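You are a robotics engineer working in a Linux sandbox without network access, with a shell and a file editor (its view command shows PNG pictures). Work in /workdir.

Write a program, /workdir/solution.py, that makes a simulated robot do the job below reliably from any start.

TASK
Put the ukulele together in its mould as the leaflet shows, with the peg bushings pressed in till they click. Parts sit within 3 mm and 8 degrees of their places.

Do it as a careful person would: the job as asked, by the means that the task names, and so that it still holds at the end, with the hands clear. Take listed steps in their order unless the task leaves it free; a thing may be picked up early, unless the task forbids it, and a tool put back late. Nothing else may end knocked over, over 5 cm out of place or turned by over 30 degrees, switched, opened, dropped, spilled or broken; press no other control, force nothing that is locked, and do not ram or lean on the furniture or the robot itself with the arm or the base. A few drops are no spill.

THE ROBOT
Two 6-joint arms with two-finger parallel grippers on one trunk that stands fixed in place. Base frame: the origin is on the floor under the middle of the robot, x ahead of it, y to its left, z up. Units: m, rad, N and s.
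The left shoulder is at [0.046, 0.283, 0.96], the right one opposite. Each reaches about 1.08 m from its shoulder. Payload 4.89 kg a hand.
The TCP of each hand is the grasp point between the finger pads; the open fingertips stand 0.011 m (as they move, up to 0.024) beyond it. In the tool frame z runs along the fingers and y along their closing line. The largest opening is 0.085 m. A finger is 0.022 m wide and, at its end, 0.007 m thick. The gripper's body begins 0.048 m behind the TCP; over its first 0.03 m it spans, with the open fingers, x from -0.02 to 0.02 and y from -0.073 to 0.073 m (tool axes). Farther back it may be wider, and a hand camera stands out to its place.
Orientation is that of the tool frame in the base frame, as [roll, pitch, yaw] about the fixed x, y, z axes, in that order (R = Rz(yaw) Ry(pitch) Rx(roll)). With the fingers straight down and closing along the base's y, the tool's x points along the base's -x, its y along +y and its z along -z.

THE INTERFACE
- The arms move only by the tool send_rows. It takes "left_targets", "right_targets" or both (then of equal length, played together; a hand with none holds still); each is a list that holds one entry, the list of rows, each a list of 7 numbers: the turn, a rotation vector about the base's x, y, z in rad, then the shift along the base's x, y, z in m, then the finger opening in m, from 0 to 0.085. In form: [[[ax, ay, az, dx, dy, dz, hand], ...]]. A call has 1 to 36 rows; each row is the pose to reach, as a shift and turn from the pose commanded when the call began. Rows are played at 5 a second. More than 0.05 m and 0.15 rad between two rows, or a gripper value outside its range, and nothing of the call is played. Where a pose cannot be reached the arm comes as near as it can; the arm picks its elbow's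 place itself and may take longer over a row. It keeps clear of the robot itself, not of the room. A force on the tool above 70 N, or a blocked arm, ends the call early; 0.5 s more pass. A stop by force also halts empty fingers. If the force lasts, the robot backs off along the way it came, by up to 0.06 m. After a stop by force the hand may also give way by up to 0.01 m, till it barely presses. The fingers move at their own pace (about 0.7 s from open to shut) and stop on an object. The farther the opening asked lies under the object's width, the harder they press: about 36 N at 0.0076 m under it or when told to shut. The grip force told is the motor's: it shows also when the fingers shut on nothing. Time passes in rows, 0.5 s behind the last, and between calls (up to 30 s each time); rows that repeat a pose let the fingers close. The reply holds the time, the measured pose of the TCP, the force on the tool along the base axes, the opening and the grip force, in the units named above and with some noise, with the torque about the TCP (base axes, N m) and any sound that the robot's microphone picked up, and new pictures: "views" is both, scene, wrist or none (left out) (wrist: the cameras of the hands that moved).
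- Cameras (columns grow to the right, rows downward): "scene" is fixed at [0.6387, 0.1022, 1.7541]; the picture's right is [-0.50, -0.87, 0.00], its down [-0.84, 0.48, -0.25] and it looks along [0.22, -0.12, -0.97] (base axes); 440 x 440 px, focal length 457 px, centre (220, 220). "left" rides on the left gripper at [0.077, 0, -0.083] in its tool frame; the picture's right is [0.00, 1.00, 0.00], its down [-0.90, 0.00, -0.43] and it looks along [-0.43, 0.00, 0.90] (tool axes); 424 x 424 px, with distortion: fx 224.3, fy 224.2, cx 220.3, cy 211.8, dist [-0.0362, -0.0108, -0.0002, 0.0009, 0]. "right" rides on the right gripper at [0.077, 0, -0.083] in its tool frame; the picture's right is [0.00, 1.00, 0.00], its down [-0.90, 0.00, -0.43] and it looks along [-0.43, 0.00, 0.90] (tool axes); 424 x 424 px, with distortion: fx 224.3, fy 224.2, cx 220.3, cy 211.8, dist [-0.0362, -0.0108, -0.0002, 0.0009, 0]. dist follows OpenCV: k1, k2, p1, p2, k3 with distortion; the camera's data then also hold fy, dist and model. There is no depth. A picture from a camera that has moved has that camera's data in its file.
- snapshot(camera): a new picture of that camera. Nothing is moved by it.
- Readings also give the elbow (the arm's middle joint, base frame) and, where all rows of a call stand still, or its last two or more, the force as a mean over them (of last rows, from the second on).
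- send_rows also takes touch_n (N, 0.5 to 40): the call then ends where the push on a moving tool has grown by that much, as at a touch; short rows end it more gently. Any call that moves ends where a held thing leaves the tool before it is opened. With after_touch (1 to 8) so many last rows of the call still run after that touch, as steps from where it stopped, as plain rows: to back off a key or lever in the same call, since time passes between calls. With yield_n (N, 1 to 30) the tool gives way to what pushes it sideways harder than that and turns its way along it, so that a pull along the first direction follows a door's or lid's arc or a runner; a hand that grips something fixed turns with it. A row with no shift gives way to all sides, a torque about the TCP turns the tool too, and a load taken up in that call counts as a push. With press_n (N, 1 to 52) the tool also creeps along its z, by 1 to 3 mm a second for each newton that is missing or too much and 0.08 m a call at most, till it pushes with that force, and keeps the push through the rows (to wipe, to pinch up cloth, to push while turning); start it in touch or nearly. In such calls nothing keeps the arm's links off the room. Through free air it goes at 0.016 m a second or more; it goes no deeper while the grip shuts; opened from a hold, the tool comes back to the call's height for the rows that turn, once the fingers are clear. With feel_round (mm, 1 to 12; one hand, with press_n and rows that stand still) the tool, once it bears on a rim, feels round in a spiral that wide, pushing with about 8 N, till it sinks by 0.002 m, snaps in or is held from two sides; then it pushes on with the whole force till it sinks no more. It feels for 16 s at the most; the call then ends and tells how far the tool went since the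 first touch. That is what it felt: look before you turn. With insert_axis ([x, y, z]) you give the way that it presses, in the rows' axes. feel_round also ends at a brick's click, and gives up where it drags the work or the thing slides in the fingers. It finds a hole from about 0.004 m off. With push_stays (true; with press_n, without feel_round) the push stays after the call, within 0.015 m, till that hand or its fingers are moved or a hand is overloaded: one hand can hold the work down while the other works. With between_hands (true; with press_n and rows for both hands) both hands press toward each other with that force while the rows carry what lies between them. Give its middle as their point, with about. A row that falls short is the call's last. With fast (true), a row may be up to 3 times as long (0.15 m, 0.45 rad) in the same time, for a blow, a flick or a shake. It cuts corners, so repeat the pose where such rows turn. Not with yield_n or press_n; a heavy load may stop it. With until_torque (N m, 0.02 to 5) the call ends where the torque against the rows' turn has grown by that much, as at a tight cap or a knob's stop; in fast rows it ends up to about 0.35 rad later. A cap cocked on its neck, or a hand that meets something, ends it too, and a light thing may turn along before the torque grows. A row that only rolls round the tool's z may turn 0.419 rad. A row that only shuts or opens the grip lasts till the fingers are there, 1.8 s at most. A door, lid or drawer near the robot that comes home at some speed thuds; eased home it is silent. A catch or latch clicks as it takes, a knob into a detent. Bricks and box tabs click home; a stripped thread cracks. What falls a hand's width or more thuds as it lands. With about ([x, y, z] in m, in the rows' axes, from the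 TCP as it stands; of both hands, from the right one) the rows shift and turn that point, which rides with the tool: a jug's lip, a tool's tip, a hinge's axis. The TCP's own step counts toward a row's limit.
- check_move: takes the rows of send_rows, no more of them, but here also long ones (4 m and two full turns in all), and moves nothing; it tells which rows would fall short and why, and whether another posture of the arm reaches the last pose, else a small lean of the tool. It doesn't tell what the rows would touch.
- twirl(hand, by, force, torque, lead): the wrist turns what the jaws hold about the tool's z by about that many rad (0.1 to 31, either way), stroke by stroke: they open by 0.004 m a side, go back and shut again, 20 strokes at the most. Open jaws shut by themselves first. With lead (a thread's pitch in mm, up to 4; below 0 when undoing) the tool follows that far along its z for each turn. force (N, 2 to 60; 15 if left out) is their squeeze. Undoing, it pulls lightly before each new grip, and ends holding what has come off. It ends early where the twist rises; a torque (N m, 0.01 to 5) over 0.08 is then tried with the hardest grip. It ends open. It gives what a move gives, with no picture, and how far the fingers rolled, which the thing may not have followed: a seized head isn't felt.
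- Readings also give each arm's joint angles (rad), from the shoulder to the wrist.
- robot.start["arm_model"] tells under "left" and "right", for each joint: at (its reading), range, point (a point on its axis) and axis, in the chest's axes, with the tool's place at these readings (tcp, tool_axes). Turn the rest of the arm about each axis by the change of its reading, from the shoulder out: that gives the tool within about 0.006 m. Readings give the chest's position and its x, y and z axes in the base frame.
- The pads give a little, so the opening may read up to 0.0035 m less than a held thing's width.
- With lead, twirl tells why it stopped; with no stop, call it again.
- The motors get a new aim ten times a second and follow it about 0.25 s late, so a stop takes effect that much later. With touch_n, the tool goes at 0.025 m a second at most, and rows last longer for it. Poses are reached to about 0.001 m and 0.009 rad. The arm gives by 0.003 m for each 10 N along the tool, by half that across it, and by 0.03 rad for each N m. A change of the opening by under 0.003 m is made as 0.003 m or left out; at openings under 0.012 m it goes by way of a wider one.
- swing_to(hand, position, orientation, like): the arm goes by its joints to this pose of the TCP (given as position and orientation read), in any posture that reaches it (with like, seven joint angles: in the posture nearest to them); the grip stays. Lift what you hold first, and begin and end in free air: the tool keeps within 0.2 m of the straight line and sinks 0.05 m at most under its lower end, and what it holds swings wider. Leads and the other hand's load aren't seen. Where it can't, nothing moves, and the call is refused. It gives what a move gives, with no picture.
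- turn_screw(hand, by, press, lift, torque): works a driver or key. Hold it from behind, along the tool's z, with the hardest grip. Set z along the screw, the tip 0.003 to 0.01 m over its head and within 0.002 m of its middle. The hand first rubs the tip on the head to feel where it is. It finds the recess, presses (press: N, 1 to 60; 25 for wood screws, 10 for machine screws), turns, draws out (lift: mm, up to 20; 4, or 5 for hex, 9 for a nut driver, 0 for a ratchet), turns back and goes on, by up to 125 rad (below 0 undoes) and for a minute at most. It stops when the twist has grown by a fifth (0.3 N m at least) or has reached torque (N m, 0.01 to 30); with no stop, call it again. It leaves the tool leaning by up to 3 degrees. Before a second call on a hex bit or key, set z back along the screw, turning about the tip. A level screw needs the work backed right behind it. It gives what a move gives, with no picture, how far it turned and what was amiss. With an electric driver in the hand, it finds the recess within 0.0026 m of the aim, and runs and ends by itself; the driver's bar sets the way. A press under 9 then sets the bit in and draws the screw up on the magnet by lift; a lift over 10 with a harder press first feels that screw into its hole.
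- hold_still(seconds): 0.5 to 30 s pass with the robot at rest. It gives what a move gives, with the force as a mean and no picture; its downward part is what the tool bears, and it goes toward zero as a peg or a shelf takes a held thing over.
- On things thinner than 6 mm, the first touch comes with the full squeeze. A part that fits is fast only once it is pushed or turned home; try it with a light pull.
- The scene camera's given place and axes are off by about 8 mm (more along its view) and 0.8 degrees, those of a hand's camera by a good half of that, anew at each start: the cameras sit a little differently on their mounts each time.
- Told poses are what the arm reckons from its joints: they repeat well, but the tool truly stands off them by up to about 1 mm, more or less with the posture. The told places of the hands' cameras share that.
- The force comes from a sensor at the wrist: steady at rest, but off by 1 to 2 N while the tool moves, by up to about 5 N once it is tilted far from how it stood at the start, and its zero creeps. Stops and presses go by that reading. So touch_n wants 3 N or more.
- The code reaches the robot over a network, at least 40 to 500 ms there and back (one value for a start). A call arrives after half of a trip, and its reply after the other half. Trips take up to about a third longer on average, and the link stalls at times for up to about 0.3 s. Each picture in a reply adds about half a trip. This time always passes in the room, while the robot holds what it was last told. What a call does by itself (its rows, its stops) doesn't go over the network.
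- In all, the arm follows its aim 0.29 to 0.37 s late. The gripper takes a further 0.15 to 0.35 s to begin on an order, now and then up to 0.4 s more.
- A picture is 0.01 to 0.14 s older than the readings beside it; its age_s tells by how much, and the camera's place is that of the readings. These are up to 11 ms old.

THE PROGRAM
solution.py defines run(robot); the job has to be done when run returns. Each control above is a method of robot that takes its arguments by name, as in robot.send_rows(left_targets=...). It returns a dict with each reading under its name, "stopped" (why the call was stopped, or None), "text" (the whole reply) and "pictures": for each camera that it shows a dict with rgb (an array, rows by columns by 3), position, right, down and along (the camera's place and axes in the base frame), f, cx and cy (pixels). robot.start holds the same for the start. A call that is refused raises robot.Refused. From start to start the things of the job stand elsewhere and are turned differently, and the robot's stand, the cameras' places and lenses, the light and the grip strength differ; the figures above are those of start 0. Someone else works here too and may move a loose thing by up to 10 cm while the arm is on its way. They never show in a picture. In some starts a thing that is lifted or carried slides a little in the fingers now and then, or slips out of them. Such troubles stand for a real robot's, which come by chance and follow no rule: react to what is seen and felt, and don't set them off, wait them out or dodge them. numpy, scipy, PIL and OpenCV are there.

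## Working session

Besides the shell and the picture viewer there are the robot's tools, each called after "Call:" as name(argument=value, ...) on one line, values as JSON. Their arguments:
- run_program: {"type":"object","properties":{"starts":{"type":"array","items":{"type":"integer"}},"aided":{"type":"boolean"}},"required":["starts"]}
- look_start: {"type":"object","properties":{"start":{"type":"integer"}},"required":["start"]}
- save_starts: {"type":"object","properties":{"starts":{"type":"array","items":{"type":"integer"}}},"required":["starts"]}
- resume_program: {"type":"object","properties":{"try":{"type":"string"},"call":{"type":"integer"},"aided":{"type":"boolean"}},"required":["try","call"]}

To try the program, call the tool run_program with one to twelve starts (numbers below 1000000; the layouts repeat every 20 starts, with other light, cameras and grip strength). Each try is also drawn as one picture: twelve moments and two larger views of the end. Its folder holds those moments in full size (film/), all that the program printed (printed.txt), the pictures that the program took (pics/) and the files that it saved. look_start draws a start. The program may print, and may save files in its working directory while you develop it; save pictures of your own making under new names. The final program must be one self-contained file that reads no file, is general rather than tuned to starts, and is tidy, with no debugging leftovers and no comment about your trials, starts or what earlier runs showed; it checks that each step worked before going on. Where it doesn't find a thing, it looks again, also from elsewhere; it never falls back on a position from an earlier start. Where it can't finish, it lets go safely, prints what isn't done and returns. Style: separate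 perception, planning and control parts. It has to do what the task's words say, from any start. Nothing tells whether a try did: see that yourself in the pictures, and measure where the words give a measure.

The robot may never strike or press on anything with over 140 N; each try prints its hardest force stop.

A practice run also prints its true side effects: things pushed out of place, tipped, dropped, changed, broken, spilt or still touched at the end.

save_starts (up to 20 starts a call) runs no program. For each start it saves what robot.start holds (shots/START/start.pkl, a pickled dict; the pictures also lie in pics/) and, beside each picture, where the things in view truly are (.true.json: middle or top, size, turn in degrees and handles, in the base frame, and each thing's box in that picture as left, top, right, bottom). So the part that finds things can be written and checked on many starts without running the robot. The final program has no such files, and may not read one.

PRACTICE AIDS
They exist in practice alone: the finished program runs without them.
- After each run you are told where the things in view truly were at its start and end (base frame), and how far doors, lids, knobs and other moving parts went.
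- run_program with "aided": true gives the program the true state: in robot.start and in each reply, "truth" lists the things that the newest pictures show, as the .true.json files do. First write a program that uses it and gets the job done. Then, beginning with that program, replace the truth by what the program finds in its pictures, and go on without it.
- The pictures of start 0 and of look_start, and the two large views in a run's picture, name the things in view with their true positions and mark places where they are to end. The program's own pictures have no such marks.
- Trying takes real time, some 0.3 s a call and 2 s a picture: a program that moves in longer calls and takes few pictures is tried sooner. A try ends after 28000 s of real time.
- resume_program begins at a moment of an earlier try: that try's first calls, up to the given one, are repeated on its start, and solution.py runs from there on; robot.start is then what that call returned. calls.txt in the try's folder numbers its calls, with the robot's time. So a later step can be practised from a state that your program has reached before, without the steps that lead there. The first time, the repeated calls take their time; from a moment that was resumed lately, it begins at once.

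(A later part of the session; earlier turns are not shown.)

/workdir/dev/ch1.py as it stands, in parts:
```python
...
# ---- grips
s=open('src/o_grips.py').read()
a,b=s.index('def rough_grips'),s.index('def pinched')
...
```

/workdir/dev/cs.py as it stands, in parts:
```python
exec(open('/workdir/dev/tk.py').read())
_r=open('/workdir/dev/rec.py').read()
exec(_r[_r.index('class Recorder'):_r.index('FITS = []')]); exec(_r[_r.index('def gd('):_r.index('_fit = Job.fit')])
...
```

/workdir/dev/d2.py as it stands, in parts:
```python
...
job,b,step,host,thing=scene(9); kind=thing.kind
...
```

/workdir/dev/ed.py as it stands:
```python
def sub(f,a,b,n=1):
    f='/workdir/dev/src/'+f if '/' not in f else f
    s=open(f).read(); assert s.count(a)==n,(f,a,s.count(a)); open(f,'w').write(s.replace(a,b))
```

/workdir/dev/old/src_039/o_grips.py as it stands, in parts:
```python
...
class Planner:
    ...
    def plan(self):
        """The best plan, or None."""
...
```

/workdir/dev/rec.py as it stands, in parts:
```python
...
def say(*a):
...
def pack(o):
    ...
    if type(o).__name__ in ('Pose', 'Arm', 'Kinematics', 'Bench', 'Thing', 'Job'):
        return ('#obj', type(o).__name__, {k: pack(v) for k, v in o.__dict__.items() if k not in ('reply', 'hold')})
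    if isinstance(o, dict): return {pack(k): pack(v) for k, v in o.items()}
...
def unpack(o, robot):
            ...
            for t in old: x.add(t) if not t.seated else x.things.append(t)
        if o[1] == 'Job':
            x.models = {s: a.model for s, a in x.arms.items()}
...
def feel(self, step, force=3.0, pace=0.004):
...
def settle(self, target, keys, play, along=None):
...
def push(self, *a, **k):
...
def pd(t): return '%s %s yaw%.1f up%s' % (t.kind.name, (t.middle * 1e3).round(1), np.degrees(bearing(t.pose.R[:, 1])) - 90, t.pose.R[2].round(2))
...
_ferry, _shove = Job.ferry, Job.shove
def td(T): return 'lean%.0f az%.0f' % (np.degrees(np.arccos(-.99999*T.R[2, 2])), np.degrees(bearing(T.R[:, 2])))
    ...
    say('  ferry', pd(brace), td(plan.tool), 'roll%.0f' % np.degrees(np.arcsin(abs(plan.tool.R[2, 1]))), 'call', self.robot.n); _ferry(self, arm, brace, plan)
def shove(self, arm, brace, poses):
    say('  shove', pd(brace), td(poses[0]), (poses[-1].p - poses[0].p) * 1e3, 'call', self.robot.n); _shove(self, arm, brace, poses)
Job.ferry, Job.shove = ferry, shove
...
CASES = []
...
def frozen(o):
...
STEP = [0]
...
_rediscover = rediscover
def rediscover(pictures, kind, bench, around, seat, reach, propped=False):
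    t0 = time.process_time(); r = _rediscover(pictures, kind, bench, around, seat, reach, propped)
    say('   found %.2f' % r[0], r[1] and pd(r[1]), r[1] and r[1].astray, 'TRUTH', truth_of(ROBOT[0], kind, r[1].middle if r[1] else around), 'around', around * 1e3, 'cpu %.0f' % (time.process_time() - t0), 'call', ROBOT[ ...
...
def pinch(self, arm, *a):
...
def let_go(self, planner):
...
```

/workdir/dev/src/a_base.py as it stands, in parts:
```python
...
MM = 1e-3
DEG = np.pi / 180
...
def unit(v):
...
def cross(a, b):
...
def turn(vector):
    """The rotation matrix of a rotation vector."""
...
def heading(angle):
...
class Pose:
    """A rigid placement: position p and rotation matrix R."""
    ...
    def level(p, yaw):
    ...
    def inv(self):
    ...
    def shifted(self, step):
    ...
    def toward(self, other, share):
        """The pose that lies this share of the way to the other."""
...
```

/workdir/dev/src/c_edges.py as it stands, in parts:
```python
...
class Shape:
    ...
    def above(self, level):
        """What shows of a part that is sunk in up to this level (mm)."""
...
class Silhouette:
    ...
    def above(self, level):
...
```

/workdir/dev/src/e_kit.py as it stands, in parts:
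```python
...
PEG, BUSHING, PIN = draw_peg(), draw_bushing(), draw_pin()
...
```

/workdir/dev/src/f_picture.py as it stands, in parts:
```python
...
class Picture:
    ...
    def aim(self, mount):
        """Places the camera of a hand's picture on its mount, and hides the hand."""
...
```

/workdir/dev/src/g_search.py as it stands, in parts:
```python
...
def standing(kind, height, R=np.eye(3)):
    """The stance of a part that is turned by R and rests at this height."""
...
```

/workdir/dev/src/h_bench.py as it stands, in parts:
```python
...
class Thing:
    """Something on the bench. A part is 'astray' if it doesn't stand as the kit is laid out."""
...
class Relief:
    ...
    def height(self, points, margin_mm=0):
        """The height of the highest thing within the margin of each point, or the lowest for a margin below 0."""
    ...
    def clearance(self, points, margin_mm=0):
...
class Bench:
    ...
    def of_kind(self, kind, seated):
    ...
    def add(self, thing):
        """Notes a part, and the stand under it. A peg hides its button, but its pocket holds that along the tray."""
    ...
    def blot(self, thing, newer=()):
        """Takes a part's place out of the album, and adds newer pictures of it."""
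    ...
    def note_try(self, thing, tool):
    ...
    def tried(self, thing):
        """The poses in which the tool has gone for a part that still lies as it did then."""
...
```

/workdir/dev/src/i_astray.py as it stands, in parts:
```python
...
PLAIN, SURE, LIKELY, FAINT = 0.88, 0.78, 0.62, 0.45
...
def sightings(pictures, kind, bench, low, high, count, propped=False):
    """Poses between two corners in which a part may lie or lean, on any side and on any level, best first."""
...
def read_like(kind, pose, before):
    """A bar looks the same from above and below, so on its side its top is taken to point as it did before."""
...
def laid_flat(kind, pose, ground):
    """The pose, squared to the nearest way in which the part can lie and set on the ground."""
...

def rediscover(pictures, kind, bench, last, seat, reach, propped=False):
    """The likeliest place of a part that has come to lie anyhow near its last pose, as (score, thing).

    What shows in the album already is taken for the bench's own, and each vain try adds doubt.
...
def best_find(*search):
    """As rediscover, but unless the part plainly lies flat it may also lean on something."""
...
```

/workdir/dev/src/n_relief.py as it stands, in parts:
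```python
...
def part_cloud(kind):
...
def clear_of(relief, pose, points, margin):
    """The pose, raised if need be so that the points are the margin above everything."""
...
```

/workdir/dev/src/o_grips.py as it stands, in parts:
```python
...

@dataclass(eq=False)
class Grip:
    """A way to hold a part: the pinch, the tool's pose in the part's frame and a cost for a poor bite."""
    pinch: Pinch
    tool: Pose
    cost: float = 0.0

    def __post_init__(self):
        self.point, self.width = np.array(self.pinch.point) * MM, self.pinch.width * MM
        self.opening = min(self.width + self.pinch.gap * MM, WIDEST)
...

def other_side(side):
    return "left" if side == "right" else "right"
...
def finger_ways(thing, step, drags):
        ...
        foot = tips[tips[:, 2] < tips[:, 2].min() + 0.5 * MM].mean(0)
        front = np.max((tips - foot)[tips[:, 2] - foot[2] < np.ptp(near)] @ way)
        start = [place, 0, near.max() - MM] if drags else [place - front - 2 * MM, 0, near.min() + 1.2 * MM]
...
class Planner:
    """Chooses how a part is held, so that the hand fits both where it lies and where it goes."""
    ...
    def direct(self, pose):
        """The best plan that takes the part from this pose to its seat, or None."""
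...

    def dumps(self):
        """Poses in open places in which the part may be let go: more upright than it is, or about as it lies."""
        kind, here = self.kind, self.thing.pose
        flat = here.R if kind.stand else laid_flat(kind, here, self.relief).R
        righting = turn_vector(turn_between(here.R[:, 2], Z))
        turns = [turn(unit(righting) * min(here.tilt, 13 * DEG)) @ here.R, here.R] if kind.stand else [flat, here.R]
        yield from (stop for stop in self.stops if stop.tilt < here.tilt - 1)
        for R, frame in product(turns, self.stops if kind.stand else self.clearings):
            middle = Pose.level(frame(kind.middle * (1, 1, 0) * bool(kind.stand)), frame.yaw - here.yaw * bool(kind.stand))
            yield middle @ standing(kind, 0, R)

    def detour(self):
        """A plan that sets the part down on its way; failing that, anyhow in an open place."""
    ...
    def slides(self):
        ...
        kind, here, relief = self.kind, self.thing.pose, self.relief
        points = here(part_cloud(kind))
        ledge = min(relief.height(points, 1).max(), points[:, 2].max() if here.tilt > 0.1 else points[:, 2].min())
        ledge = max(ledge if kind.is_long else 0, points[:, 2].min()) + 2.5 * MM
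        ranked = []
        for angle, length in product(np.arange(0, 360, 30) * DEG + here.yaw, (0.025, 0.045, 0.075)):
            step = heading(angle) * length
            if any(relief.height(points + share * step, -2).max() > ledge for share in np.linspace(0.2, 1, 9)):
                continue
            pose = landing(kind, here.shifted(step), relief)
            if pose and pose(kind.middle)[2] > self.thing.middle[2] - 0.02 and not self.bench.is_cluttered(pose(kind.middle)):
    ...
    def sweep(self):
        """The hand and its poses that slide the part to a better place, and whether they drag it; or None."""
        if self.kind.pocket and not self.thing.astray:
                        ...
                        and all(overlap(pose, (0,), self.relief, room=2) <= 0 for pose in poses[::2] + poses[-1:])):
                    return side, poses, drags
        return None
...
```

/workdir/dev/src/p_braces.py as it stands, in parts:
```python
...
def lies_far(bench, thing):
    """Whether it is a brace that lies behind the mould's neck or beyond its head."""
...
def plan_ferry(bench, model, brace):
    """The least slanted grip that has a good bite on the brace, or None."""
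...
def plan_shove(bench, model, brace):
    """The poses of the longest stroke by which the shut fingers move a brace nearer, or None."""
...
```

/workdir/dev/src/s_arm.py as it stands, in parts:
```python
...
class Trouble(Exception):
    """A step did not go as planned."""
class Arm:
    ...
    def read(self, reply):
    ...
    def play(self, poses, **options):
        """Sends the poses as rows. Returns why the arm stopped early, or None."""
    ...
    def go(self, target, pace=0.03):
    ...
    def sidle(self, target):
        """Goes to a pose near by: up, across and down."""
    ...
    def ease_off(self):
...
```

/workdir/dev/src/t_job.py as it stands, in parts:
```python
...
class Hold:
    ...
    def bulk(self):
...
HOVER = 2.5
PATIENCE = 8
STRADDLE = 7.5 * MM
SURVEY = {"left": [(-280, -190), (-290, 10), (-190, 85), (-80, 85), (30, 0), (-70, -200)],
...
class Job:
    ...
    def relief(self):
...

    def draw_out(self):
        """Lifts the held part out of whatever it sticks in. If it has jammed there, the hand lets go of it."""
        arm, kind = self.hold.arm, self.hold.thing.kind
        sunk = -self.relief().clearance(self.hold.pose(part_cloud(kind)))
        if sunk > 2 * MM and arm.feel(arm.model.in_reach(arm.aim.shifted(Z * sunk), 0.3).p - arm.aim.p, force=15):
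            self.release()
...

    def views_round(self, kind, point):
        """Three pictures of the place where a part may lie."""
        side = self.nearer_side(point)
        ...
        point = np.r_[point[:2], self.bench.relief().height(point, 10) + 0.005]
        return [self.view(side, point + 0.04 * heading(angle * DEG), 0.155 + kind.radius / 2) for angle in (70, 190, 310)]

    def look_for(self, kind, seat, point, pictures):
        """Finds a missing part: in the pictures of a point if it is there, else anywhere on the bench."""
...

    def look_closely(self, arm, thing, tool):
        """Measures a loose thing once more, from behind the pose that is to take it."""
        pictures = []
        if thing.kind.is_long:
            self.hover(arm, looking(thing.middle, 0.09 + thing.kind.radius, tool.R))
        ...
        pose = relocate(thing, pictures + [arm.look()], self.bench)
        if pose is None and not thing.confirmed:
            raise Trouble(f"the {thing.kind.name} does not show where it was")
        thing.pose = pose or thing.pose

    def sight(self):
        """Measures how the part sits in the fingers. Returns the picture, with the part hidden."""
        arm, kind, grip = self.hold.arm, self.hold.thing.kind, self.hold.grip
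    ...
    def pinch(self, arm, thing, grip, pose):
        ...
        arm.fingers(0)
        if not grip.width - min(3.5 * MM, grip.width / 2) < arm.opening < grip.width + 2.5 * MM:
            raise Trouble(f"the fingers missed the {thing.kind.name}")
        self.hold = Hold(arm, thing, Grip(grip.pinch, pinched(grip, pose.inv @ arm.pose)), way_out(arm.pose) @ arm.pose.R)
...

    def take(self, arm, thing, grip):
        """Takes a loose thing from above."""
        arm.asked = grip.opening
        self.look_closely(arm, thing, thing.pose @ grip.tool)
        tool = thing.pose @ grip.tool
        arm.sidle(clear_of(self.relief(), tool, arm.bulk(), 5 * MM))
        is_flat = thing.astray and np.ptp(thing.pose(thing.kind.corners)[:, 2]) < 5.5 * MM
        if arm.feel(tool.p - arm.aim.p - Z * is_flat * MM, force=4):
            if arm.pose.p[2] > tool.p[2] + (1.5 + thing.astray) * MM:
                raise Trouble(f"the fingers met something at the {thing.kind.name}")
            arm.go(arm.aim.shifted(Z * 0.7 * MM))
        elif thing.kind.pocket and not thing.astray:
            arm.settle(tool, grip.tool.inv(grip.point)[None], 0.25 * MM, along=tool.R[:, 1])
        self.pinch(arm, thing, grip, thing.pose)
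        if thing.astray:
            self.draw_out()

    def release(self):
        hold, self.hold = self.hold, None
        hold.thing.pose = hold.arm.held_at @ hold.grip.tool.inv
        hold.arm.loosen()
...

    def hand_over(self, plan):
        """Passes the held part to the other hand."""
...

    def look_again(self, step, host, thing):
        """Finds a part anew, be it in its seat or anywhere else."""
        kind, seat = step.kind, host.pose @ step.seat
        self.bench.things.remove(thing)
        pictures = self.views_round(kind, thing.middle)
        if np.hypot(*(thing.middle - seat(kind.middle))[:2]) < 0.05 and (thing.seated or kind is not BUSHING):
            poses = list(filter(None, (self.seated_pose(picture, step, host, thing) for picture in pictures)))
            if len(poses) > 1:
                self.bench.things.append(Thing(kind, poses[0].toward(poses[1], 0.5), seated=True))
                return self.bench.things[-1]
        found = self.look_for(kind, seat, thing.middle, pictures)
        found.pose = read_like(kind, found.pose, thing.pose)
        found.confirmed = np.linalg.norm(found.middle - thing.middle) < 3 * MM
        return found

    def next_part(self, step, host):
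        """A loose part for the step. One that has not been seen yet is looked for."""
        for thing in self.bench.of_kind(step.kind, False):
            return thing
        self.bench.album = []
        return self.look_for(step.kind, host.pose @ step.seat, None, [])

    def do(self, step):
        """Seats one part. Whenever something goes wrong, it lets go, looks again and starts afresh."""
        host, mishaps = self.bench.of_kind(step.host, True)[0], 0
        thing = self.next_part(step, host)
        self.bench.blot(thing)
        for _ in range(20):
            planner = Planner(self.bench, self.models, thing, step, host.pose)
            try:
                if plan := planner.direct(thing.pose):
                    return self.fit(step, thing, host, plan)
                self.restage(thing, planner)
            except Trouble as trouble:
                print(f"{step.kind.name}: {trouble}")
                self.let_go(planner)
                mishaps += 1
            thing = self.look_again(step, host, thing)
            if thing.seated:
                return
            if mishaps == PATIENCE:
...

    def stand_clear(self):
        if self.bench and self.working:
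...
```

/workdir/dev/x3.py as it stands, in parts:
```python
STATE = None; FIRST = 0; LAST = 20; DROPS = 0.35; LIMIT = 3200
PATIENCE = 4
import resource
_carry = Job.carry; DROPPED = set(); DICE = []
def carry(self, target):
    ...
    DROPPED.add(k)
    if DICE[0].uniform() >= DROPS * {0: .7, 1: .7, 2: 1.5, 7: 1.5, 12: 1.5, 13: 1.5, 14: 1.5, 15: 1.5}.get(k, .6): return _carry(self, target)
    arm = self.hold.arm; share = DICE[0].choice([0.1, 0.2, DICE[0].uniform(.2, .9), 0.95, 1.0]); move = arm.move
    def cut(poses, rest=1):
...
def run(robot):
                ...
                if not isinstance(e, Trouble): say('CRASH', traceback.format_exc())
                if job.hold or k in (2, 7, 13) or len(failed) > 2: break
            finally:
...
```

```bash
cd /workdir/dev; cat > ch2.py <<'E'
from ed import sub
s=open('src/o_grips.py').read()
a,b=s.index('    def dumps(self):'),s.index('    def detour(self):')
s=s[:a]+'''    def dumps(self):
        """Poses in open places in which the part may be let go: more upright than it is, or about as it lies."""
        kind, here = self.kind, self.thing.pose
        if kind.stand:
            righted = turn(unit(cross(here.R[:, 2], Z)) * min(here.tilt, 13 * DEG)) @ here.R
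            frames = [Pose.level(home(kind.middle * (1, 1, 0)), home.yaw - here.yaw) for home in self.stops]
        else:
            righted, frames = laid_flat(kind, here, self.relief).R, self.clearings
        return ([stop for stop in self.stops if stop.tilt < here.tilt - 1]
                + [frame @ standing(kind, 0, R) for R, frame in product((righted, here.R), frames)])

'''+s[b:]
open('src/o_grips.py','w').write(s)

s=open('src/t_job.py').read()
def cut(s,a,b,new):
    i,j=s.index(a),s.index(b); assert i<j; return s[:i]+new+s[j:]
s=cut(s,'    def look_for(','    def look_closely','''    def look_for(self, kind, seat, last, pictures):
        """Finds a missing part: in the pictures of its last pose if it is there, else anywhere on the bench."""
        bench = self.bench
        score, thing = best_find(pictures, kind, bench, last, seat, 0.11) if pictures else (0, None)
        for shift, enough in ((15, SURE), (-25, LIKELY)):
            if score < enough:
                wide = self.overview(self.working, shift) + self.overview(other_side(self.working), shift)
                for pose in sightings(wide, kind, bench, *bench.area, 4):
                    if score < SURE:
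                        other = best_find(self.views_round(kind, pose(kind.middle), shift), kind, bench, pose, seat, 0.035)
                        score, thing = max((score, thing), other, key=lambda entry: entry[0])
        if score < FAINT:
            raise Trouble(f"no {kind.name} is to be found")
        bench.add(thing)
        return thing

''')
s=s.replace('''    def views_round(self, kind, point):
        """Three pictures of the place where a part may lie."""''','''    def views_round(self, kind, point, phase=0):
        """Three pictures of the place where a part may lie, from directions that turn with the phase (degrees)."""''')
s=s.replace('''        return [self.view(side, point + 0.04 * heading(angle * DEG), 0.155 + kind.radius / 2) for angle in (70, 190, 310)]''',
'''        return [self.view(side, point + 0.04 * heading((angle + phase) * DEG), 0.155 + kind.radius / 2)
                for angle in (70, 190, 310)]''')
s=s.replace('''        """Measures a loose thing once more, from behind the pose that is to take it."""
        pictures = []
''','''        """Measures a loose thing once more, from behind the pose that is to take it."""
        pictures = []
''')
s=s.replace('''        if pose is None and not thing.confirmed:
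''','''        if pose is None and len(self.bench.tried(thing)) < 2:
''')
s=s.replace('''        if not grip.width - min(3.5 * MM, grip.width / 2) < arm.opening < grip.width + 2.5 * MM:
''','''        least = 1.5 * MM if thing.astray else max(grip.width - 3.5 * MM, grip.width / 2)
        if not least < arm.opening < grip.width + 2.5 * MM:
''')
s=cut(s,'    def take(','    def release','''    def take(self, arm, thing, grip):
        """Takes a loose thing from above. For a stray one that lies low, the fingertips feel for the ground."""
        arm.asked, relief = grip.opening, self.bench.relief(without=thing)
        self.bench.note_try(thing, thing.pose @ grip.tool)
        self.look_closely(arm, thing, thing.pose @ grip.tool)
        tool = thing.pose @ grip.tool
        arm.sidle(clear_of(self.relief(), tool, arm.bulk(), 5 * MM))
        room = relief.clearance(tool(arm.bulk()))
        deeper = room + 1.5 * MM if thing.astray and room < 2 * MM else 0.0
        if arm.feel(tool.p - arm.aim.p - Z * deeper, force=4):
            if arm.pose.p[2] > tool.p[2] + (1.5 + thing.astray) * MM:
                raise Trouble(f"the fingers met something at the {thing.kind.name}")
            arm.go(arm.aim.shifted(Z * 0.7 * MM))
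        elif thing.kind.pocket and not thing.astray:
            arm.settle(tool, grip.tool.inv(grip.point)[None], 0.25 * MM, along=tool.R[:, 1])
        self.pinch(arm, thing, grip, thing.pose)
        if thing.astray:
            self.draw_out(6 * MM)

''')
s=s.replace('''    def draw_out(self):
        """Lifts the held part out of whatever it sticks in. If it has jammed there, the hand lets go of it."""
        arm, kind = self.hold.arm, self.hold.thing.kind
        sunk = -self.relief().clearance(self.hold.pose(part_cloud(kind)))
''','''    def draw_out(self, least=0.0):
        """Lifts the held part out of whatever it sticks in. If it has jammed there, the hand lets go of it."""
        arm, kind = self.hold.arm, self.hold.thing.kind
        sunk = max(least, -self.relief().clearance(self.hold.pose(part_cloud(kind))))
''')
s=cut(s,'    def shove(','    def hand_over','''    def shove(self, arm, thing, poses, drags=False):
        """Moves a part along the bench with the shut fingers; to drag it, they keep pressing on its top."""
        self.approach(arm, poses[0].shifted(Z * 0.012))
        if arm.feel(-Z * (0.017 if drags else 0.012)) and drags:
            arm.push(4, len(poses), poses[-1])
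            arm.ease_off()
        elif not drags:
            arm.play(poses[1:], touch_n=12)
        thing.pose = thing.pose.shifted((arm.pose.p - poses[0].p) * (1, 1, 0))

    def bring_near(self, brace):
        """Brings a brace that lies too far off for a square grip nearer to the free bench, if there is a way."""
        model = self.models["left"]
        for has_looked in (False, True):
            ferry = plan_ferry(self.bench, model, brace)
            shove = None if ferry else plan_shove(self.bench, model, brace)
            if not ferry and not shove:
                return False
            arm, tool = self.use("left"), ferry.tool if ferry else shove[0]
            arm.asked = ferry.opening if ferry else 0.0
            if not has_looked:
                self.bench.note_try(brace, tool)
                self.look_closely(arm, brace, tool)
        if ferry:
            self.ferry(arm, brace, ferry)
        else:
            self.shove(arm, brace, shove)
        return True

    def go_round(self, thing, planner):
        """Takes a part and sets it down in a better pose, if there is a way."""
        if plan := planner.detour():
            self.take(self.use(plan.side), thing, plan.grip)
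            self.set_down(plan.goal @ self.hold.grip.tool)
        return bool(plan)

    def sweep(self, thing, planner):
        """Slides a part to a better place, if there is a way."""
        if plan := planner.sweep():
            arm = self.use(plan.side)
            arm.asked = 0.0
            self.bench.note_try(thing, plan.poses[0])
            self.hover(arm, plan.poses[0])
            self.shove(arm, thing, plan.poses, plan.drags)
        return bool(plan)

    def restage(self, thing, planner):
        """Brings a part that can't go to its seat as it lies into a better pose."""
        if not (lies_far(self.bench, thing) and self.bring_near(thing)
                or self.go_round(thing, planner) or self.sweep(thing, planner)):
            raise Trouble(f"there is no way to take the {thing.kind.name}")

''')
s=s.replace('''        thing.pose = pose

    def fit(''','''        thing.pose = pose
        self.bench.blot(thing, [picture])

    def fit(''')
s=cut(s,'    def look_again(','    def stand_clear','''    def look_again(self, step, host, thing):
        """Finds a part anew, be it in its seat or anywhere else."""
        kind, seat, bench = step.kind, host.pose @ step.seat, self.bench
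        bench.things.remove(thing)
        pictures = self.views_round(kind, thing.middle, 40 * len(bench.tried(thing)[1:]))
        if np.hypot(*(thing.middle - seat(kind.middle))[:2]) < 0.05 and (thing.seated or kind is not BUSHING):
            poses = list(filter(None, (self.seated_pose(picture, step, host, thing) for picture in pictures)))
            if len(poses) > 1:
                bench.things.append(Thing(kind, poses[0].toward(poses[1], 0.5), seated=True))
                bench.blot(bench.things[-1], pictures[:1])
                return bench.things[-1]
        found = self.look_for(kind, seat, thing.pose, pictures)
        found.pose = read_like(kind, found.pose, thing.pose)
        return found

    def next_part(self, step, host):
        """A loose part for the step. One that has not been seen yet is looked for."""
        for thing in self.bench.of_kind(step.kind, False):
            return thing
        self.bench.album = []
        return self.look_for(step.kind, host.pose @ step.seat, None, [])

    def do(self, step):
        """Seats one part. Whenever something goes wrong, it lets go, looks again and starts afresh.

        After every second vain try at a part where it lies, it is first slid elsewhere.
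        """
        host, mishaps, self.bench.tries = self.bench.of_kind(step.host, True)[0], 0, []
        thing = self.next_part(step, host)
        self.bench.blot(thing)
        for _ in range(ROUNDS):
            planner = Planner(self.bench, self.models, thing, step, host.pose)
            try:
                if len(planner.tried) % 3 < 2 or not self.sweep(thing, planner):
                    if plan := planner.direct(thing.pose):
                        return self.fit(step, thing, host, plan)
                    self.restage(thing, planner)
                self.rise(self.arms[self.working])
            except Trouble as trouble:
                print(f"{step.kind.name}: {trouble}")
                self.let_go(planner)
                mishaps += 1
            thing = self.look_again(step, host, thing)
            if thing.seated:
                return
            if mishaps == PATIENCE:
                break
        raise Trouble(f"the {step.kind.name} could not be put in")

''')
s=s.replace('PATIENCE = 8\n','ROUNDS, PATIENCE = 26, 12\n')
open('src/t_job.py','w').write(s)
sub('o_grips.py','''def other_side(side):''','''@dataclass
class Sweep:
    """Which hand slides a part along the bench, by what poses, and whether it drags it by its top."""
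    side: str
    poses: list
    drags: bool


def other_side(side):''')
sub('o_grips.py','''        """The hand and its poses that slide the part to a better place, and whether they drag it; or None."""''','''        """A way to slide the part to a better place, or None. After vain tries, other directions come first."""''')
sub('o_grips.py','return side, poses, drags','return Sweep(side, poses, drags)')
sub('./rec.py'.replace('./','/workdir/dev/'),'''def shove(self, arm, brace, poses):
    say('  shove', pd(brace), td(poses[0]), (poses[-1].p - poses[0].p) * 1e3, 'call', self.robot.n); _shove(self, arm, brace, poses)''','''def shove(self, arm, brace, poses, drags=False):
    say('  drag' if drags else '  shove', arm.side, pd(brace), td(poses[0]), (poses[-1].p - poses[0].p) * 1e3, 'call', self.robot.n); _shove(self, arm, brace, poses, drags)''')
sub('/workdir/dev/rec.py','''def rediscover(pictures, kind, bench, around, seat, reach, propped=False):
    t0 = time.process_time(); r = _rediscover(pictures, kind, bench, around, seat, reach, propped)''','''def rediscover(pictures, kind, bench, last, seat, reach, propped=False):
    t0 = time.process_time(); r = _rediscover(pictures, kind, bench, last, seat, reach, propped); around = last(kind.middle)
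    CASES.append(('rediscover', STEP[0], [frozen(pictures), pack(kind), pack(bench.things), pack(last), pack(seat), reach, propped], pack(r[1])))''')
sub('/workdir/dev/rec.py','''        if o[1] == 'Job':''','''        if o[1] == 'Bench': x.tries = []
        if o[1] == 'Job':''')
sub('/workdir/dev/rec.py',"if k not in ('reply', 'hold')","if k not in ('reply', 'hold', 'tries')")
E
python ch2.py; cat tk.py; cat build.sh; cat src/m_kinematics.py | sed -n 1,103p
```

```text
# dev toolkit
import sys,os,pickle,glob
for f in sorted(glob.glob('/workdir/dev/src/*.py')): exec(compile(open(f).read(),f,'exec'))
from PIL import Image,ImageDraw
np.set_printoptions(suppress=True,linewidth=200,precision=2)
def told(pic):
    u,_,v=np.linalg.svd(np.array([pic['right'],pic['down'],pic['along']]).T); return Pose(pic['position'],u@v)
def overlay(pic,items,scale=4,pad=15,size=None,gamma=.8):
    """items: (shape, placed in camera frame)"""
    A=[]
    for shape,placed in items:
        e=shape(placed.inv.p); e=e.only(pic.shows(pic.pixels(placed(e.point))))
        if len(e.point)==0: continue
        at,n=pic.normals(e,placed); off,w=pic.find_edges(at,n,e.tint,1.5); A.append((at,(abs(off)<.8)&(w>.2)))
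    at=np.concatenate([a for a,_ in A]) if A else np.array([[0,0],[423,423.]]); ok=np.concatenate([a for _,a in A]) if A else np.zeros(2,bool)
    lo=np.maximum(at.min(0)-pad,0).astype(int); hi=np.minimum(at.max(0)+pad,pic.rgb.shape[0]).astype(int)
    if size: scale=size/(hi-lo).max()
    im=Image.fromarray((255*(pic.rgb/255)**gamma).astype(np.uint8)).crop((*lo,*hi)); im=im.resize((int(im.width*scale),int(im.height*scale)),Image.BICUBIC); d=ImageDraw.Draw(im)
    for p,o in zip((at-lo+.5)*scale,ok): d.ellipse([p[0]-1,p[1]-1,p[0]+1,p[1]+1],fill=(0,255,255) if o else (255,0,255))
    return im
def tile(ims,out,W=1320,names=None):
    x=y=h=0; pos=[]
    for i in ims:
        if x+i.width>W and x>0: x=0;y+=h;h=0
        pos.append((x,y)); x+=i.width; h=max(h,i.height)
    M=Image.new('RGB',(W,y+h))
    for k,(i,p) in enumerate(zip(ims,pos)):
        M.paste(i,p)
        if names: ImageDraw.Draw(M).text((p[0]+2,p[1]+2),str(names[k]),fill=(255,255,0))
    M.save(f'/workdir/v/{out}.png')
def survey():
    G=pickle.load(open('/workdir/dev/g2.pkl','rb')); P={}
    for s,fn in {'0':'004_start0','21':'010_start21','0b':'005_start0'}.items():
        for e in pickle.load(open(f'/workdir/runs/{fn}/log.pkl','rb')):
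            m=CAMERA_MOUNT.nudged(G['mounts'][s.rstrip('b'),e['hand']]); t=told(e['pic'])@CAMERA_MOUNT.inv; n=(s,e['name'])
            if n in G['cams']: t=Pose(*G['cams'][n])@m.inv
            P[s+e['name']]=Picture(e['pic'],t@m,t,e['w'])
    return P,{k:Pose(*v) for k,v in G['poses'].items()}
def zoom(p,point,mm=30,size=330,gamma=.7,marks=()):
    c=p.project(np.array(point,float)); r=mm*MM*p.focal[0]/p.camera.inv(np.array(point,float))[2]; s=size/(2*r)
    M=np.array([[s,0,size/2-s*c[0]],[0,s,size/2-s*c[1]]]); o=cv2.warpAffine(p.rgb,M,(size,size),flags=cv2.INTER_CUBIC)
    im=Image.fromarray((255*(np.clip(o,0,255)/255)**gamma).astype(np.uint8)); d=ImageDraw.Draw(im)
    for shape,pose in marks:
        e=shape(pose.inv(p.camera.p))
        if len(e.point):
            for u in p.project(pose(e.point))@M[:,:2].T+M[:,2]: d.ellipse([u[0]-.8,u[1]-.8,u[0]+.8,u[1]+.8],fill='cyan')
    return im
def orthoview(p,pose,z,u0,u1,v0,v1,res=.1,step=5,gamma=.6,plane='xy'):
    U,V=np.meshgrid(np.arange(u0,u1,res),np.arange(v0,v1,res)); P=pose(np.stack([U,V,0*U+z] if plane=='xy' else [U,0*U+z,-V] if plane=='xz' else [0*U+z,U,-V],-1)*MM)
    o=cv2.remap(p.rgb,p.project(P).astype(np.float32),None,cv2.INTER_CUBIC)
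    im=Image.fromarray((255*(np.clip(o,0,255)/255)**gamma).astype(np.uint8)); d=ImageDraw.Draw(im)
    for u in range(-300,300,step):
        d.text(((u-u0)/res-8,14),str(u),fill='yellow'); d.text((0,(u-v0)/res-5),str(u),fill='yellow')
        for v in range(-100,100,step):
            x,y=(u-u0)/res,(v-v0)/res; d.line([x-2,y,x+2,y],fill='cyan'); d.line([x,y-2,x,y+2],fill='cyan')
    return im
def dimfit(make,D,inst,sig={},psig=(1,1,.1,1,1,1),spans=(3,2,1.5,1.5),hide=True):
    """inst: [(pose,[pictures])]; fits dims and poses by nearest model point"""
    keys=list(D); n=len(keys); v=np.zeros(n+6*len(inst)); s=np.r_[[sig.get(k,2.) for k in keys],np.tile(psig,len(inst))]
    dd=lambda v:{k:D[k]+v[i] for i,k in enumerate(keys)}; po=lambda v,i:inst[i][0].nudged(v[n+6*i:n+6*i+6]*MM)
    def model(S,v,i,p):
        pl=p.camera.inv@po(v,i); e=S(pl.inv.p); return e,*p.normals(e,pl)
    for span in spans:
        S=make(type('g',(),dd(v))); obs=[]
        for i,(_,ps) in enumerate(inst):
            for p in ps:
                if hide: p.clear[:]=1; p.hide(p.tool,hand_pieces(p.opening))
                e,at,nm=model(S,v,i,p); ok=p.shows(at)
                if ok.any(): off,w=p.find_edges(at[ok],nm[ok],e.tint[ok],span); obs.append((i,p,at[ok],nm[ok],off,w))
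        def res(v,only=None):
            S=make(type('g',(),dd(v))); out=[]
            for i,p,at,nm,off,w in obs:
                if only is not None and i!=only: out.append(0*off); continue
                e,a2,n2=model(S,v,i,p); j=(((at[:,None]-a2)**2).sum(2)+20*(1-nm@n2.T)).argmin(1); out.append(np.sum((a2[j]-at)*unit(n2[j]+nm),1))
            return np.concatenate(out)
        J=np.array([np.clip(res(v+np.eye(len(v))[k]*.1,None if k<n else (k-n)//6)/.1,-4,4) for k in range(len(v))]).T; R=np.concatenate([o[4] for o in obs]); W=np.concatenate([o[5] for o in obs]); dv=0*v
        for j in range(6):
            r=R-J@dv; t=W/(1+(r/((1 if j<2 else .35)*span))**2)**2/.4**2; H=J.T@(J*t[:,None])+np.diag(s**-2.); dv=np.linalg.solve(H,J.T@(t*R)-v/s**2)
        v+=dv
    sd=np.sqrt(np.diag(np.linalg.inv(H))); print(' '.join(f'{k}={x:.2f}({e:.2f})' for (k,x),e in zip(dd(v).items(),sd)),'match',np.mean((abs(r)<.8)&(W>.2)).round(2))
    return make(type('g',(),dd(v))),[po(v,i) for i in range(len(inst))]
def loadrun(name):
    return pickle.load(open(f'/workdir/runs/{name}/log.pkl','rb'))
def surveyset(name):
    """calibrated survey pictures of a run (cached)"""
    start,log=loadrun(name); P={'left':[],'right':[]}; w={s:start[s+'_gripper_width'] for s in P}
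    for m,kw,r in log:
        if m=='snapshot':
            s=kw['camera']; tm=Arm(type('r',(),dict(start=start)),s).told_mount; d=r['pictures'][s]; P[s].append(Picture(d,None,told_pose(d)@tm.inv,w[s]))
    fn=f'/workdir/runs/{name}/cal.pkl'
    if not os.path.exists(fn):
        d=start['pictures']['scene']; mould=find_mould(Picture(d,told_pose(d)))[0]; C={}
        for s in P:
            m,mould,fit=calibrate(P[s][:5],mould); C[s]=(m.p,m.R,mould.p,mould.R); print(name,s,fit.values[:6]*1e3,fit.match)
        pickle.dump(C,open(fn,'wb'))
    C=pickle.load(open(fn,'rb')); mould=Pose(*C['left'][2:])
    for s in P:
        for p in P[s]: p.tool=p.tool.shifted(mould.p-C[s][2]); p.aim(Pose(*C[s][:2]))
    return P['left']+P['right'],mould
#!/bin/bash
# build.sh [experiment.py] : concatenates src into solution.py; an experiment file replaces run()
cd /workdir/dev; if [ -n "$1" ]; then cat src/*.py rec.py "$@"; else cat src/*.py; fi > ../solution.py; python -m py_compile ../solution.py && rm -rf ../__pycache__; wc -l ../solution.py


# ======================================================================================
# Planning
# ======================================================================================

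def leaning(azimuth, lean, camera_ahead=True):
    """A tool that points down and by 'lean' toward 'azimuth', and closes across that way.

    With the camera ahead, a lean of 25 degrees makes it look straight down.
    """
    down = np.diag([1.0, -1, -1] if camera_ahead else [-1.0, 1, -1])
    return turn(Z * azimuth) @ turn(-Y * lean) @ down


def looking(target, distance, R):
    """The tool pose with orientation R whose camera sees the target clear above the fingers."""
    camera = Pose(R=R) @ CAMERA_MOUNT
    return Pose(target - camera(unit([0, -0.27, 1]) * distance), R)


class Kinematics:
    """One arm in closed form.

    A posture is the azimuth of the arm's plane, the place of the first wrist joint in that
    plane, and the three wrist angles. Between two postures in reach, all lie in reach.
    """
    SPIN_MARGIN = 0.02
    STRETCH_MARGIN = 0.005
    WRIST_ROOM = 0.122

    def __init__(self, start, side):
        model = start["arm_model"][side]
        chest = Pose(start["chest position"], np.transpose(start["chest axes"]))
        base, shoulder, _, elbow, wrist, bend, _ = chest(np.array(model["point"]))
        across = chest.R @ model["axis"][1]
        across *= np.sign(across[1])
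        tcp, along = chest(model["tcp"]), chest.R @ model["tool_axes"][2]
        self.base, self.floor = base, 0.0
        self.offset = (bend - base) @ across
        self.hand = (tcp - bend) @ along
        self.link = np.linalg.norm(tcp - self.hand * along - bend)
        self.span = sum(np.linalg.norm(cross(a - b, across)) for a, b in ((elbow, shoulder), (wrist, elbow)))
        self.spin = model["range"][6][1]

    def posture(self, pose):
        along = pose.R[:, 2]
        centre = pose.p - self.hand * along - self.base
        azimuth = bearing(centre) - np.arcsin(self.offset / max(np.hypot(*centre[:2]), 0.2))
        ahead, across = heading(azimuth), heading(azimuth + np.pi / 2)
        link = unit(cross(along, across))
        wrist = centre - self.link * link
        return np.array([azimuth, wrist @ ahead, wrist[2], np.arctan2(link[2], link @ ahead),
                         np.arcsin(along @ across), np.arctan2(link @ pose.R[:, 1], -link @ pose.R[:, 0])])

    def pose(self, posture):
        azimuth, out, up, pitch, bend, spin = posture
        ahead, across = heading(azimuth), heading(azimuth + np.pi / 2)
        link = np.cos(pitch) * ahead + np.sin(pitch) * Z
        along = np.cos(bend) * cross(across, link) + np.sin(bend) * across
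        R = np.c_[-link, cross(link, along), along] @ turn(Z * spin)
        centre = out * ahead + up * Z + self.offset * across + self.link * link
        return Pose(self.base + centre + self.hand * along, R)

    def reaches(self, *poses, reserve=1.0):
        """Whether all poses are in reach, with this share of the usual margins to spare."""
        for pose in poses:
            _, out, up, pitch, bend, spin = self.posture(pose)
            if (not 0.25 < np.hypot(out, up) < self.span - reserve * self.STRETCH_MARGIN or abs(bend) > 1.2
                    or abs(spin) > self.spin - reserve * self.SPIN_MARGIN or not -1.0 < pitch < 1.7
                    or self.base[2] + up < self.floor + self.WRIST_ROOM):
                return False
        return True

    def in_reach(self, pose, reserve=1.0):
        """The pose, drawn toward the shoulder if it is too far, and turned back if the wrist ends before it."""
        posture = self.posture(pose)
        spin = self.spin - reserve * self.SPIN_MARGIN
        posture[5] = np.clip(posture[5], -spin, spin)
        posture[1:3] *= min(1.0, (self.span - reserve * self.STRETCH_MARGIN) / np.hypot(*posture[1:3]))
        return self.pose(posture)

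    def route(self, start, end):
        """Poses from start to end, a row apart, that begin and end gently."""
        a, b = self.posture(start), self.posture(end)
        probe = [self.pose(a + (b - a) * k / 8) for k in range(9)]
        steps = [p.inv @ q for p, q in zip(probe, probe[1:])]
        rows = 8 * max(max(np.linalg.norm(s.p) / 0.046, np.linalg.norm(turn_vector(s.R)) / 0.14) for s in steps)
        pace = np.ones(int(rows) + 2)
        pace[[0, -1]] = 0.5
        return [self.pose(a + (b - a) * part) for part in np.cumsum(pace) / pace.sum()]


def vantage(model, target, distance, swing=-22 * DEG):
    """A tool pose in reach that looks at the target as steeply as may be.

    The tool is swung out of the arm's plane, since the wrist's spin ends in that plane.
    """
    for lean in np.arange(10, 62, 3) * DEG:
        pose = looking(target, distance, leaning(bearing(target - model.base) + swing, lean))
        if model.reaches(pose):
            break
    return model.in_reach(pose)
```

```bash
cd /workdir/dev; python - <<'E'
from ed import sub
sub('o_grips.py','tips[:, 2] - foot[2] < np.ptp(near)]','tips[:, 2] - foot[2] < np.ptp(near) + MM]')
E
(ALL=1 timeout 400 python d2.py ../runs/044_start199/state12.pkl 2 26 12 2>&1| cut -c1-230 > /tmp/a.txt) & (timeout 400 python d2.py ../runs/044_start199/state08.pkl 1 25 14 15 11 2>&1 | cut -c1-260 > /tmp/b.txt); wait; cat /tmp/a.txt /tmp/b.txt
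```

```text
12 fretboard [768.1 -77.8 770.4] yaw-85.8 up[-0.06  0.37  0.93] | l A [0 0] w41 lean22 az9 up[-0.  0.  1.] 2s | DIRECT 1s
12 fretboard [889.   21.7 760.1] yaw-103.4 up[0.07 0.6  0.8 ] | push [-72.  21.] 1+2s | r A [0 0] w41 lean30 az117 up[-0.  0.  1.] 1s | DIRECT 1s
12 fretboard [846.3 -17.2 755.1] yaw-90.5 up[ 0.01 -0.09  1.  ] | l A [-40   0] w39 lean6 az-160 up[-0.  0.  1.] 1s | DIRECT 1s
12 fretboard [868.8  -4.3 751.4] yaw-94.8 up[0.01 0.47 0.88] | r A -0.0 w35 lean21 az85 up[0.  0.3 1. ] 4s | DIRECT 1s
12 fretboard [793.3 -57.2 767.3] yaw-97.5 up[ 0.01 -0.56  0.83] | push [23. 10.] 1+1s | l B [20  0] w42 lean5 az-30 up[-0.  0.  1.] 1s | DIRECT 1s
12 fretboard [951.2  48.8 809.9] yaw-97.1 up[-0.  0.  1.] | r A [80  0] w45 lean30 az83 up[-0.  0.  1.] 1s | DIRECT 1s
12 fretboard [756.  -82.3 753.6] yaw-88.5 up[0.01 0.59 0.81] | drag [ 66. -36.] 1+3s | l B [-80   0] w37 lean46 az-110 up[-0.  0.  1.] 1s | DIRECT 1s
12 fretboard [807.1 -42.4 760. ] yaw-93.5 up[0.03 0.01 1.  ] | l B [20  0] w42 lean2 az-73 up[-0.  0.  1.] 1s | DIRECT 1s
12 fretboard [941.7  46.8 809.9] yaw-93.9 up[-0.    0.01  1.  ] | DIRECT 0s
12 fretboard [789.4 -53.6 772.6] yaw-88.9 up[-0.01 -0.41  0.91] | r A [0 0] w41 lean30 az143 up[-0.  0.  1.] 1s | DIRECT 1s
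12 fretboard [876.7  13.2 753.4] yaw-93.5 up[0.05 0.31 0.95] | l A [0 0] w41 lean18 az3 up[-0.  0.  1.] 1s | DIRECT 1s
12 fretboard [965.5  68.3 809.9] yaw-94.6 up[-0.  0.  1.] | r A [80  0] w45 lean46 az85 up[-0.  0.  1.] 1s | DIRECT 1s
12 fretboard [746.6 -94.7 750.4] yaw-89.7 up[0.   0.39 0.92] | push [-45.  -0.] 4+6s | DIRECT 1s
12 fretboard [ 721.4 -120.4  751.7] yaw-91.9 up[ 0.01 -0.49  0.87] | l B 0.0 w35 lean27 az-92 up[ 0.  -0.3  1. ] 3s | DIRECT 1s
12 fretboard [944.2  55.9 809.9] yaw-92.2 up[-0.    0.01  1.  ] | DIRECT 0s
12 fretboard [946.9  74.  809.9] yaw-90.5 up[-0.  0.  1.] | DIRECT 0s
12 fretboard [776.1 -64.4 773.7] yaw-95.0 up[-0.11  0.38  0.92] | l A [0 0] w41 lean23 az0 up[-0.  0.  1.] 2s | DIRECT 1s
12 fretboard [ 701.5 -125.3  753.8] yaw-94.9 up[-0.  0.  1.] | DIRECT 1s
12 fretboard [781.9 -63.6 772.2] yaw-93.3 up[-0.03 -0.55  0.84] | push [ 37. -26.] 1+1s | r B [0 0] w41 lean8 az-170 up[-0.  0.  1.] 1s | DIRECT 1s
12 fretboard [ 703.  -130.3  753.8] yaw-94.8 up[-0.  0.  1.] | DIRECT 1s
12 fretboard [859.7  -3.3 749.5] yaw-89.7 up[0.02 0.29 0.96] | push [-45.   0.] 3+4s | l B [-20   0] w40 lean2 az-90 up[-0.  0.  1.] 1s | DIRECT 1s
12 fretboard [758.8 -88.6 762.6] yaw-94.4 up[-0.06  0.61  0.79] | drag [40. 21.] 1+3s | r A [0 0] w41 lean21 az159 up[-0.  0.  1.] 1s | DIRECT 1s
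12 fretboard [816.  -34.9 760. ] yaw-88.9 up[ 0.03 -0.07  1.  ] | DIRECT 0s
12 fretboard [ 712.2 -109.2  753.8] yaw-91.8 up[-0.  0.  1.] | DIRECT 1s
12 fretboard [862.7  -4.6 750.3] yaw-89.2 up[0.03 0.3  0.95] | push [-39. -23.] 4+8s | DIRECT 0s
12 fretboard [841.2 -21.3 751.2] yaw-94.0 up[ 0.02 -0.39  0.92] | push [-25. -38.] 1+3s | l B [0 0] w41 lean2 az-98 up[-0.  0.  1.] 1s | DIRECT 1s
14 nut [913.5  38.7 744. ] yaw-166.6 up[0. 0. 1.] | drag [-52.  54.] 18+2s | DIRECT 0s
14 nut [926.1 125.8 755.1] yaw-39.3 up[-0.79  0.41  0.45] | drag [-75.   5.] 17+2s | l A -8.0 w35 lean3 az-45 up[-1.  0.  0.] 7s | r A -0.0 w35 lean45 az0 up[0. 0. 1.] 0s | DIRECT 0s
14 nut [926.2 116.6 753.7] yaw8.1 up[-1.  0.  0.] | drag [-70.  28.] 17+5s | l A -8.0 w36 lean3 az15 up[-1.  0.  0.] 4s | r A -0.0 w35 lean45 az0 up[0. 0. 1.] 0s | DIRECT 0s
```

```bash
cd /workdir/dev; python - <<'E'
from ed import sub
sub('o_grips.py','''        points = here(part_cloud(kind))
        ledge = min(relief.height(points, 1).max(), points[:, 2].max() if here.tilt > 0.1 else points[:, 2].min())
        ledge = max(ledge if kind.is_long else 0, points[:, 2].min()) + 2.5 * MM
        ranked = []
''','''        points, ranked = here(part_cloud(kind)), []
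        points = points[points[:, 2] > relief.height(points) - 2.5 * MM]
''')
sub('o_grips.py','''            if any(relief.height(points + share * step, -2).max() > ledge for share in np.linspace(0.2, 1, 9)):
                continue
''','''            front = points[self.own.height(points + unit(step) * 6 * MM) < self.bench.floor + 0.5 * MM]
            if not len(front) or relief.clearance(front + np.linspace(0, step, 16)[:, None]) < -2.5 * MM:
                continue
''')
sub('/workdir/dev/x3.py',"share = DICE[0].choice([0.1, 0.2, DICE[0].uniform(.2, .9), 0.95, 1.0])","share = DICE[0].uniform(.05, 1)")
sub('/workdir/dev/x3.py',"{0: .7, 1: .7, 2: 1.5, 7: 1.5, 12: 1.5, 13: 1.5, 14: 1.5, 15: 1.5}.get(k, .6)","{0: .8, 1: .8, 2: 1.5, 7: 1, 12: 2, 13: 1.5, 14: 2, 15: 2}.get(k, .8)")
sub('/workdir/dev/x3.py',"DROPS = 0.35","DROPS = 0.5")
sub('/workdir/dev/x3.py',"PATIENCE = 4\n","PATIENCE = 6; ROUNDS = 14\n")
sub('/workdir/dev/x3.py',"if job.hold or k in (2, 7, 13) or len(failed) > 2: break","if job.hold or k in (2, 7, 12, 13) or len(failed) > 1: break")
E
(ALL=1 timeout 200 python d2.py ../runs/044_start199/state12.pkl 2 26 12 2>&1| cut -c1-230 | grep -E "push|drag|NONE|END|rror" > /tmp/a.txt) & (timeout 200 python d2.py ../runs/044_start199/state08.pkl 3 20 11 2>&1 | cut -c1-260 > /tmp/b.txt); wait; cat /tmp/a.txt /tmp/b.txt
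```

```text
12 fretboard [889.   21.7 760.1] yaw-103.4 up[0.07 0.6  0.8 ] | drag [-11.  44.] 1+2s | l B [20  0] w42 lean2 az-133 up[-0.  0.  1.] 1s | DIRECT 1s
12 fretboard [793.3 -57.2 767.3] yaw-97.5 up[ 0.01 -0.56  0.83] | push [ 29. -69.] 1+0s | r A [80  0] w45 lean51 az105 up[-0.  0.  1.] 1s | DIRECT 1s
12 fretboard [756.  -82.3 753.6] yaw-88.5 up[0.01 0.59 0.81] | drag [-12. -22.] 1+2s | push [  1. -25.] 5+5s | push [  1. -25.] 4+4s | push [-1. 25.] 4+3s | push [  1. -25.] 2+3s | push [-1. 25.] 3+3s | ENDLESS
12 fretboard [746.6 -94.7 750.4] yaw-89.7 up[0.   0.39 0.92] | push [  0. -45.] 2+2s | push [  0. -25.] 3+4s | push [-0. 25.] 3+4s | push [  0. -25.] 4+4s | push [-0. 25.] 2+2s | push [  0. -25.] 2+3s | ENDLESS
12 fretboard [781.9 -63.6 772.2] yaw-93.3 up[-0.03 -0.55  0.84] | push [43. 62.] 1+0s | DIRECT 0s
12 fretboard [859.7  -3.3 749.5] yaw-89.7 up[0.02 0.29 0.96] | push [ 0. 75.] 3+3s | l A -2.0 w39 lean3 az90 up[0. 0. 1.] 3s | DIRECT 1s
12 fretboard [758.8 -88.6 762.6] yaw-94.4 up[-0.06  0.61  0.79] | drag [40. 21.] 1+3s | r A [0 0] w41 lean21 az159 up[-0.  0.  1.] 1s | DIRECT 1s
12 fretboard [862.7  -4.6 750.3] yaw-89.2 up[0.03 0.3  0.95] | push [-0. 75.] 3+2s | l B [-40   0] w39 lean7 az-17 up[-0.  0.  1.] 1s | DIRECT 1s
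12 fretboard [841.2 -21.3 751.2] yaw-94.0 up[ 0.02 -0.39  0.92] | drag [-25.   2.] 2+3s | l B [0 0] w41 lean5 az-29 up[-0.  0.  1.] 1s | DIRECT 1s
```

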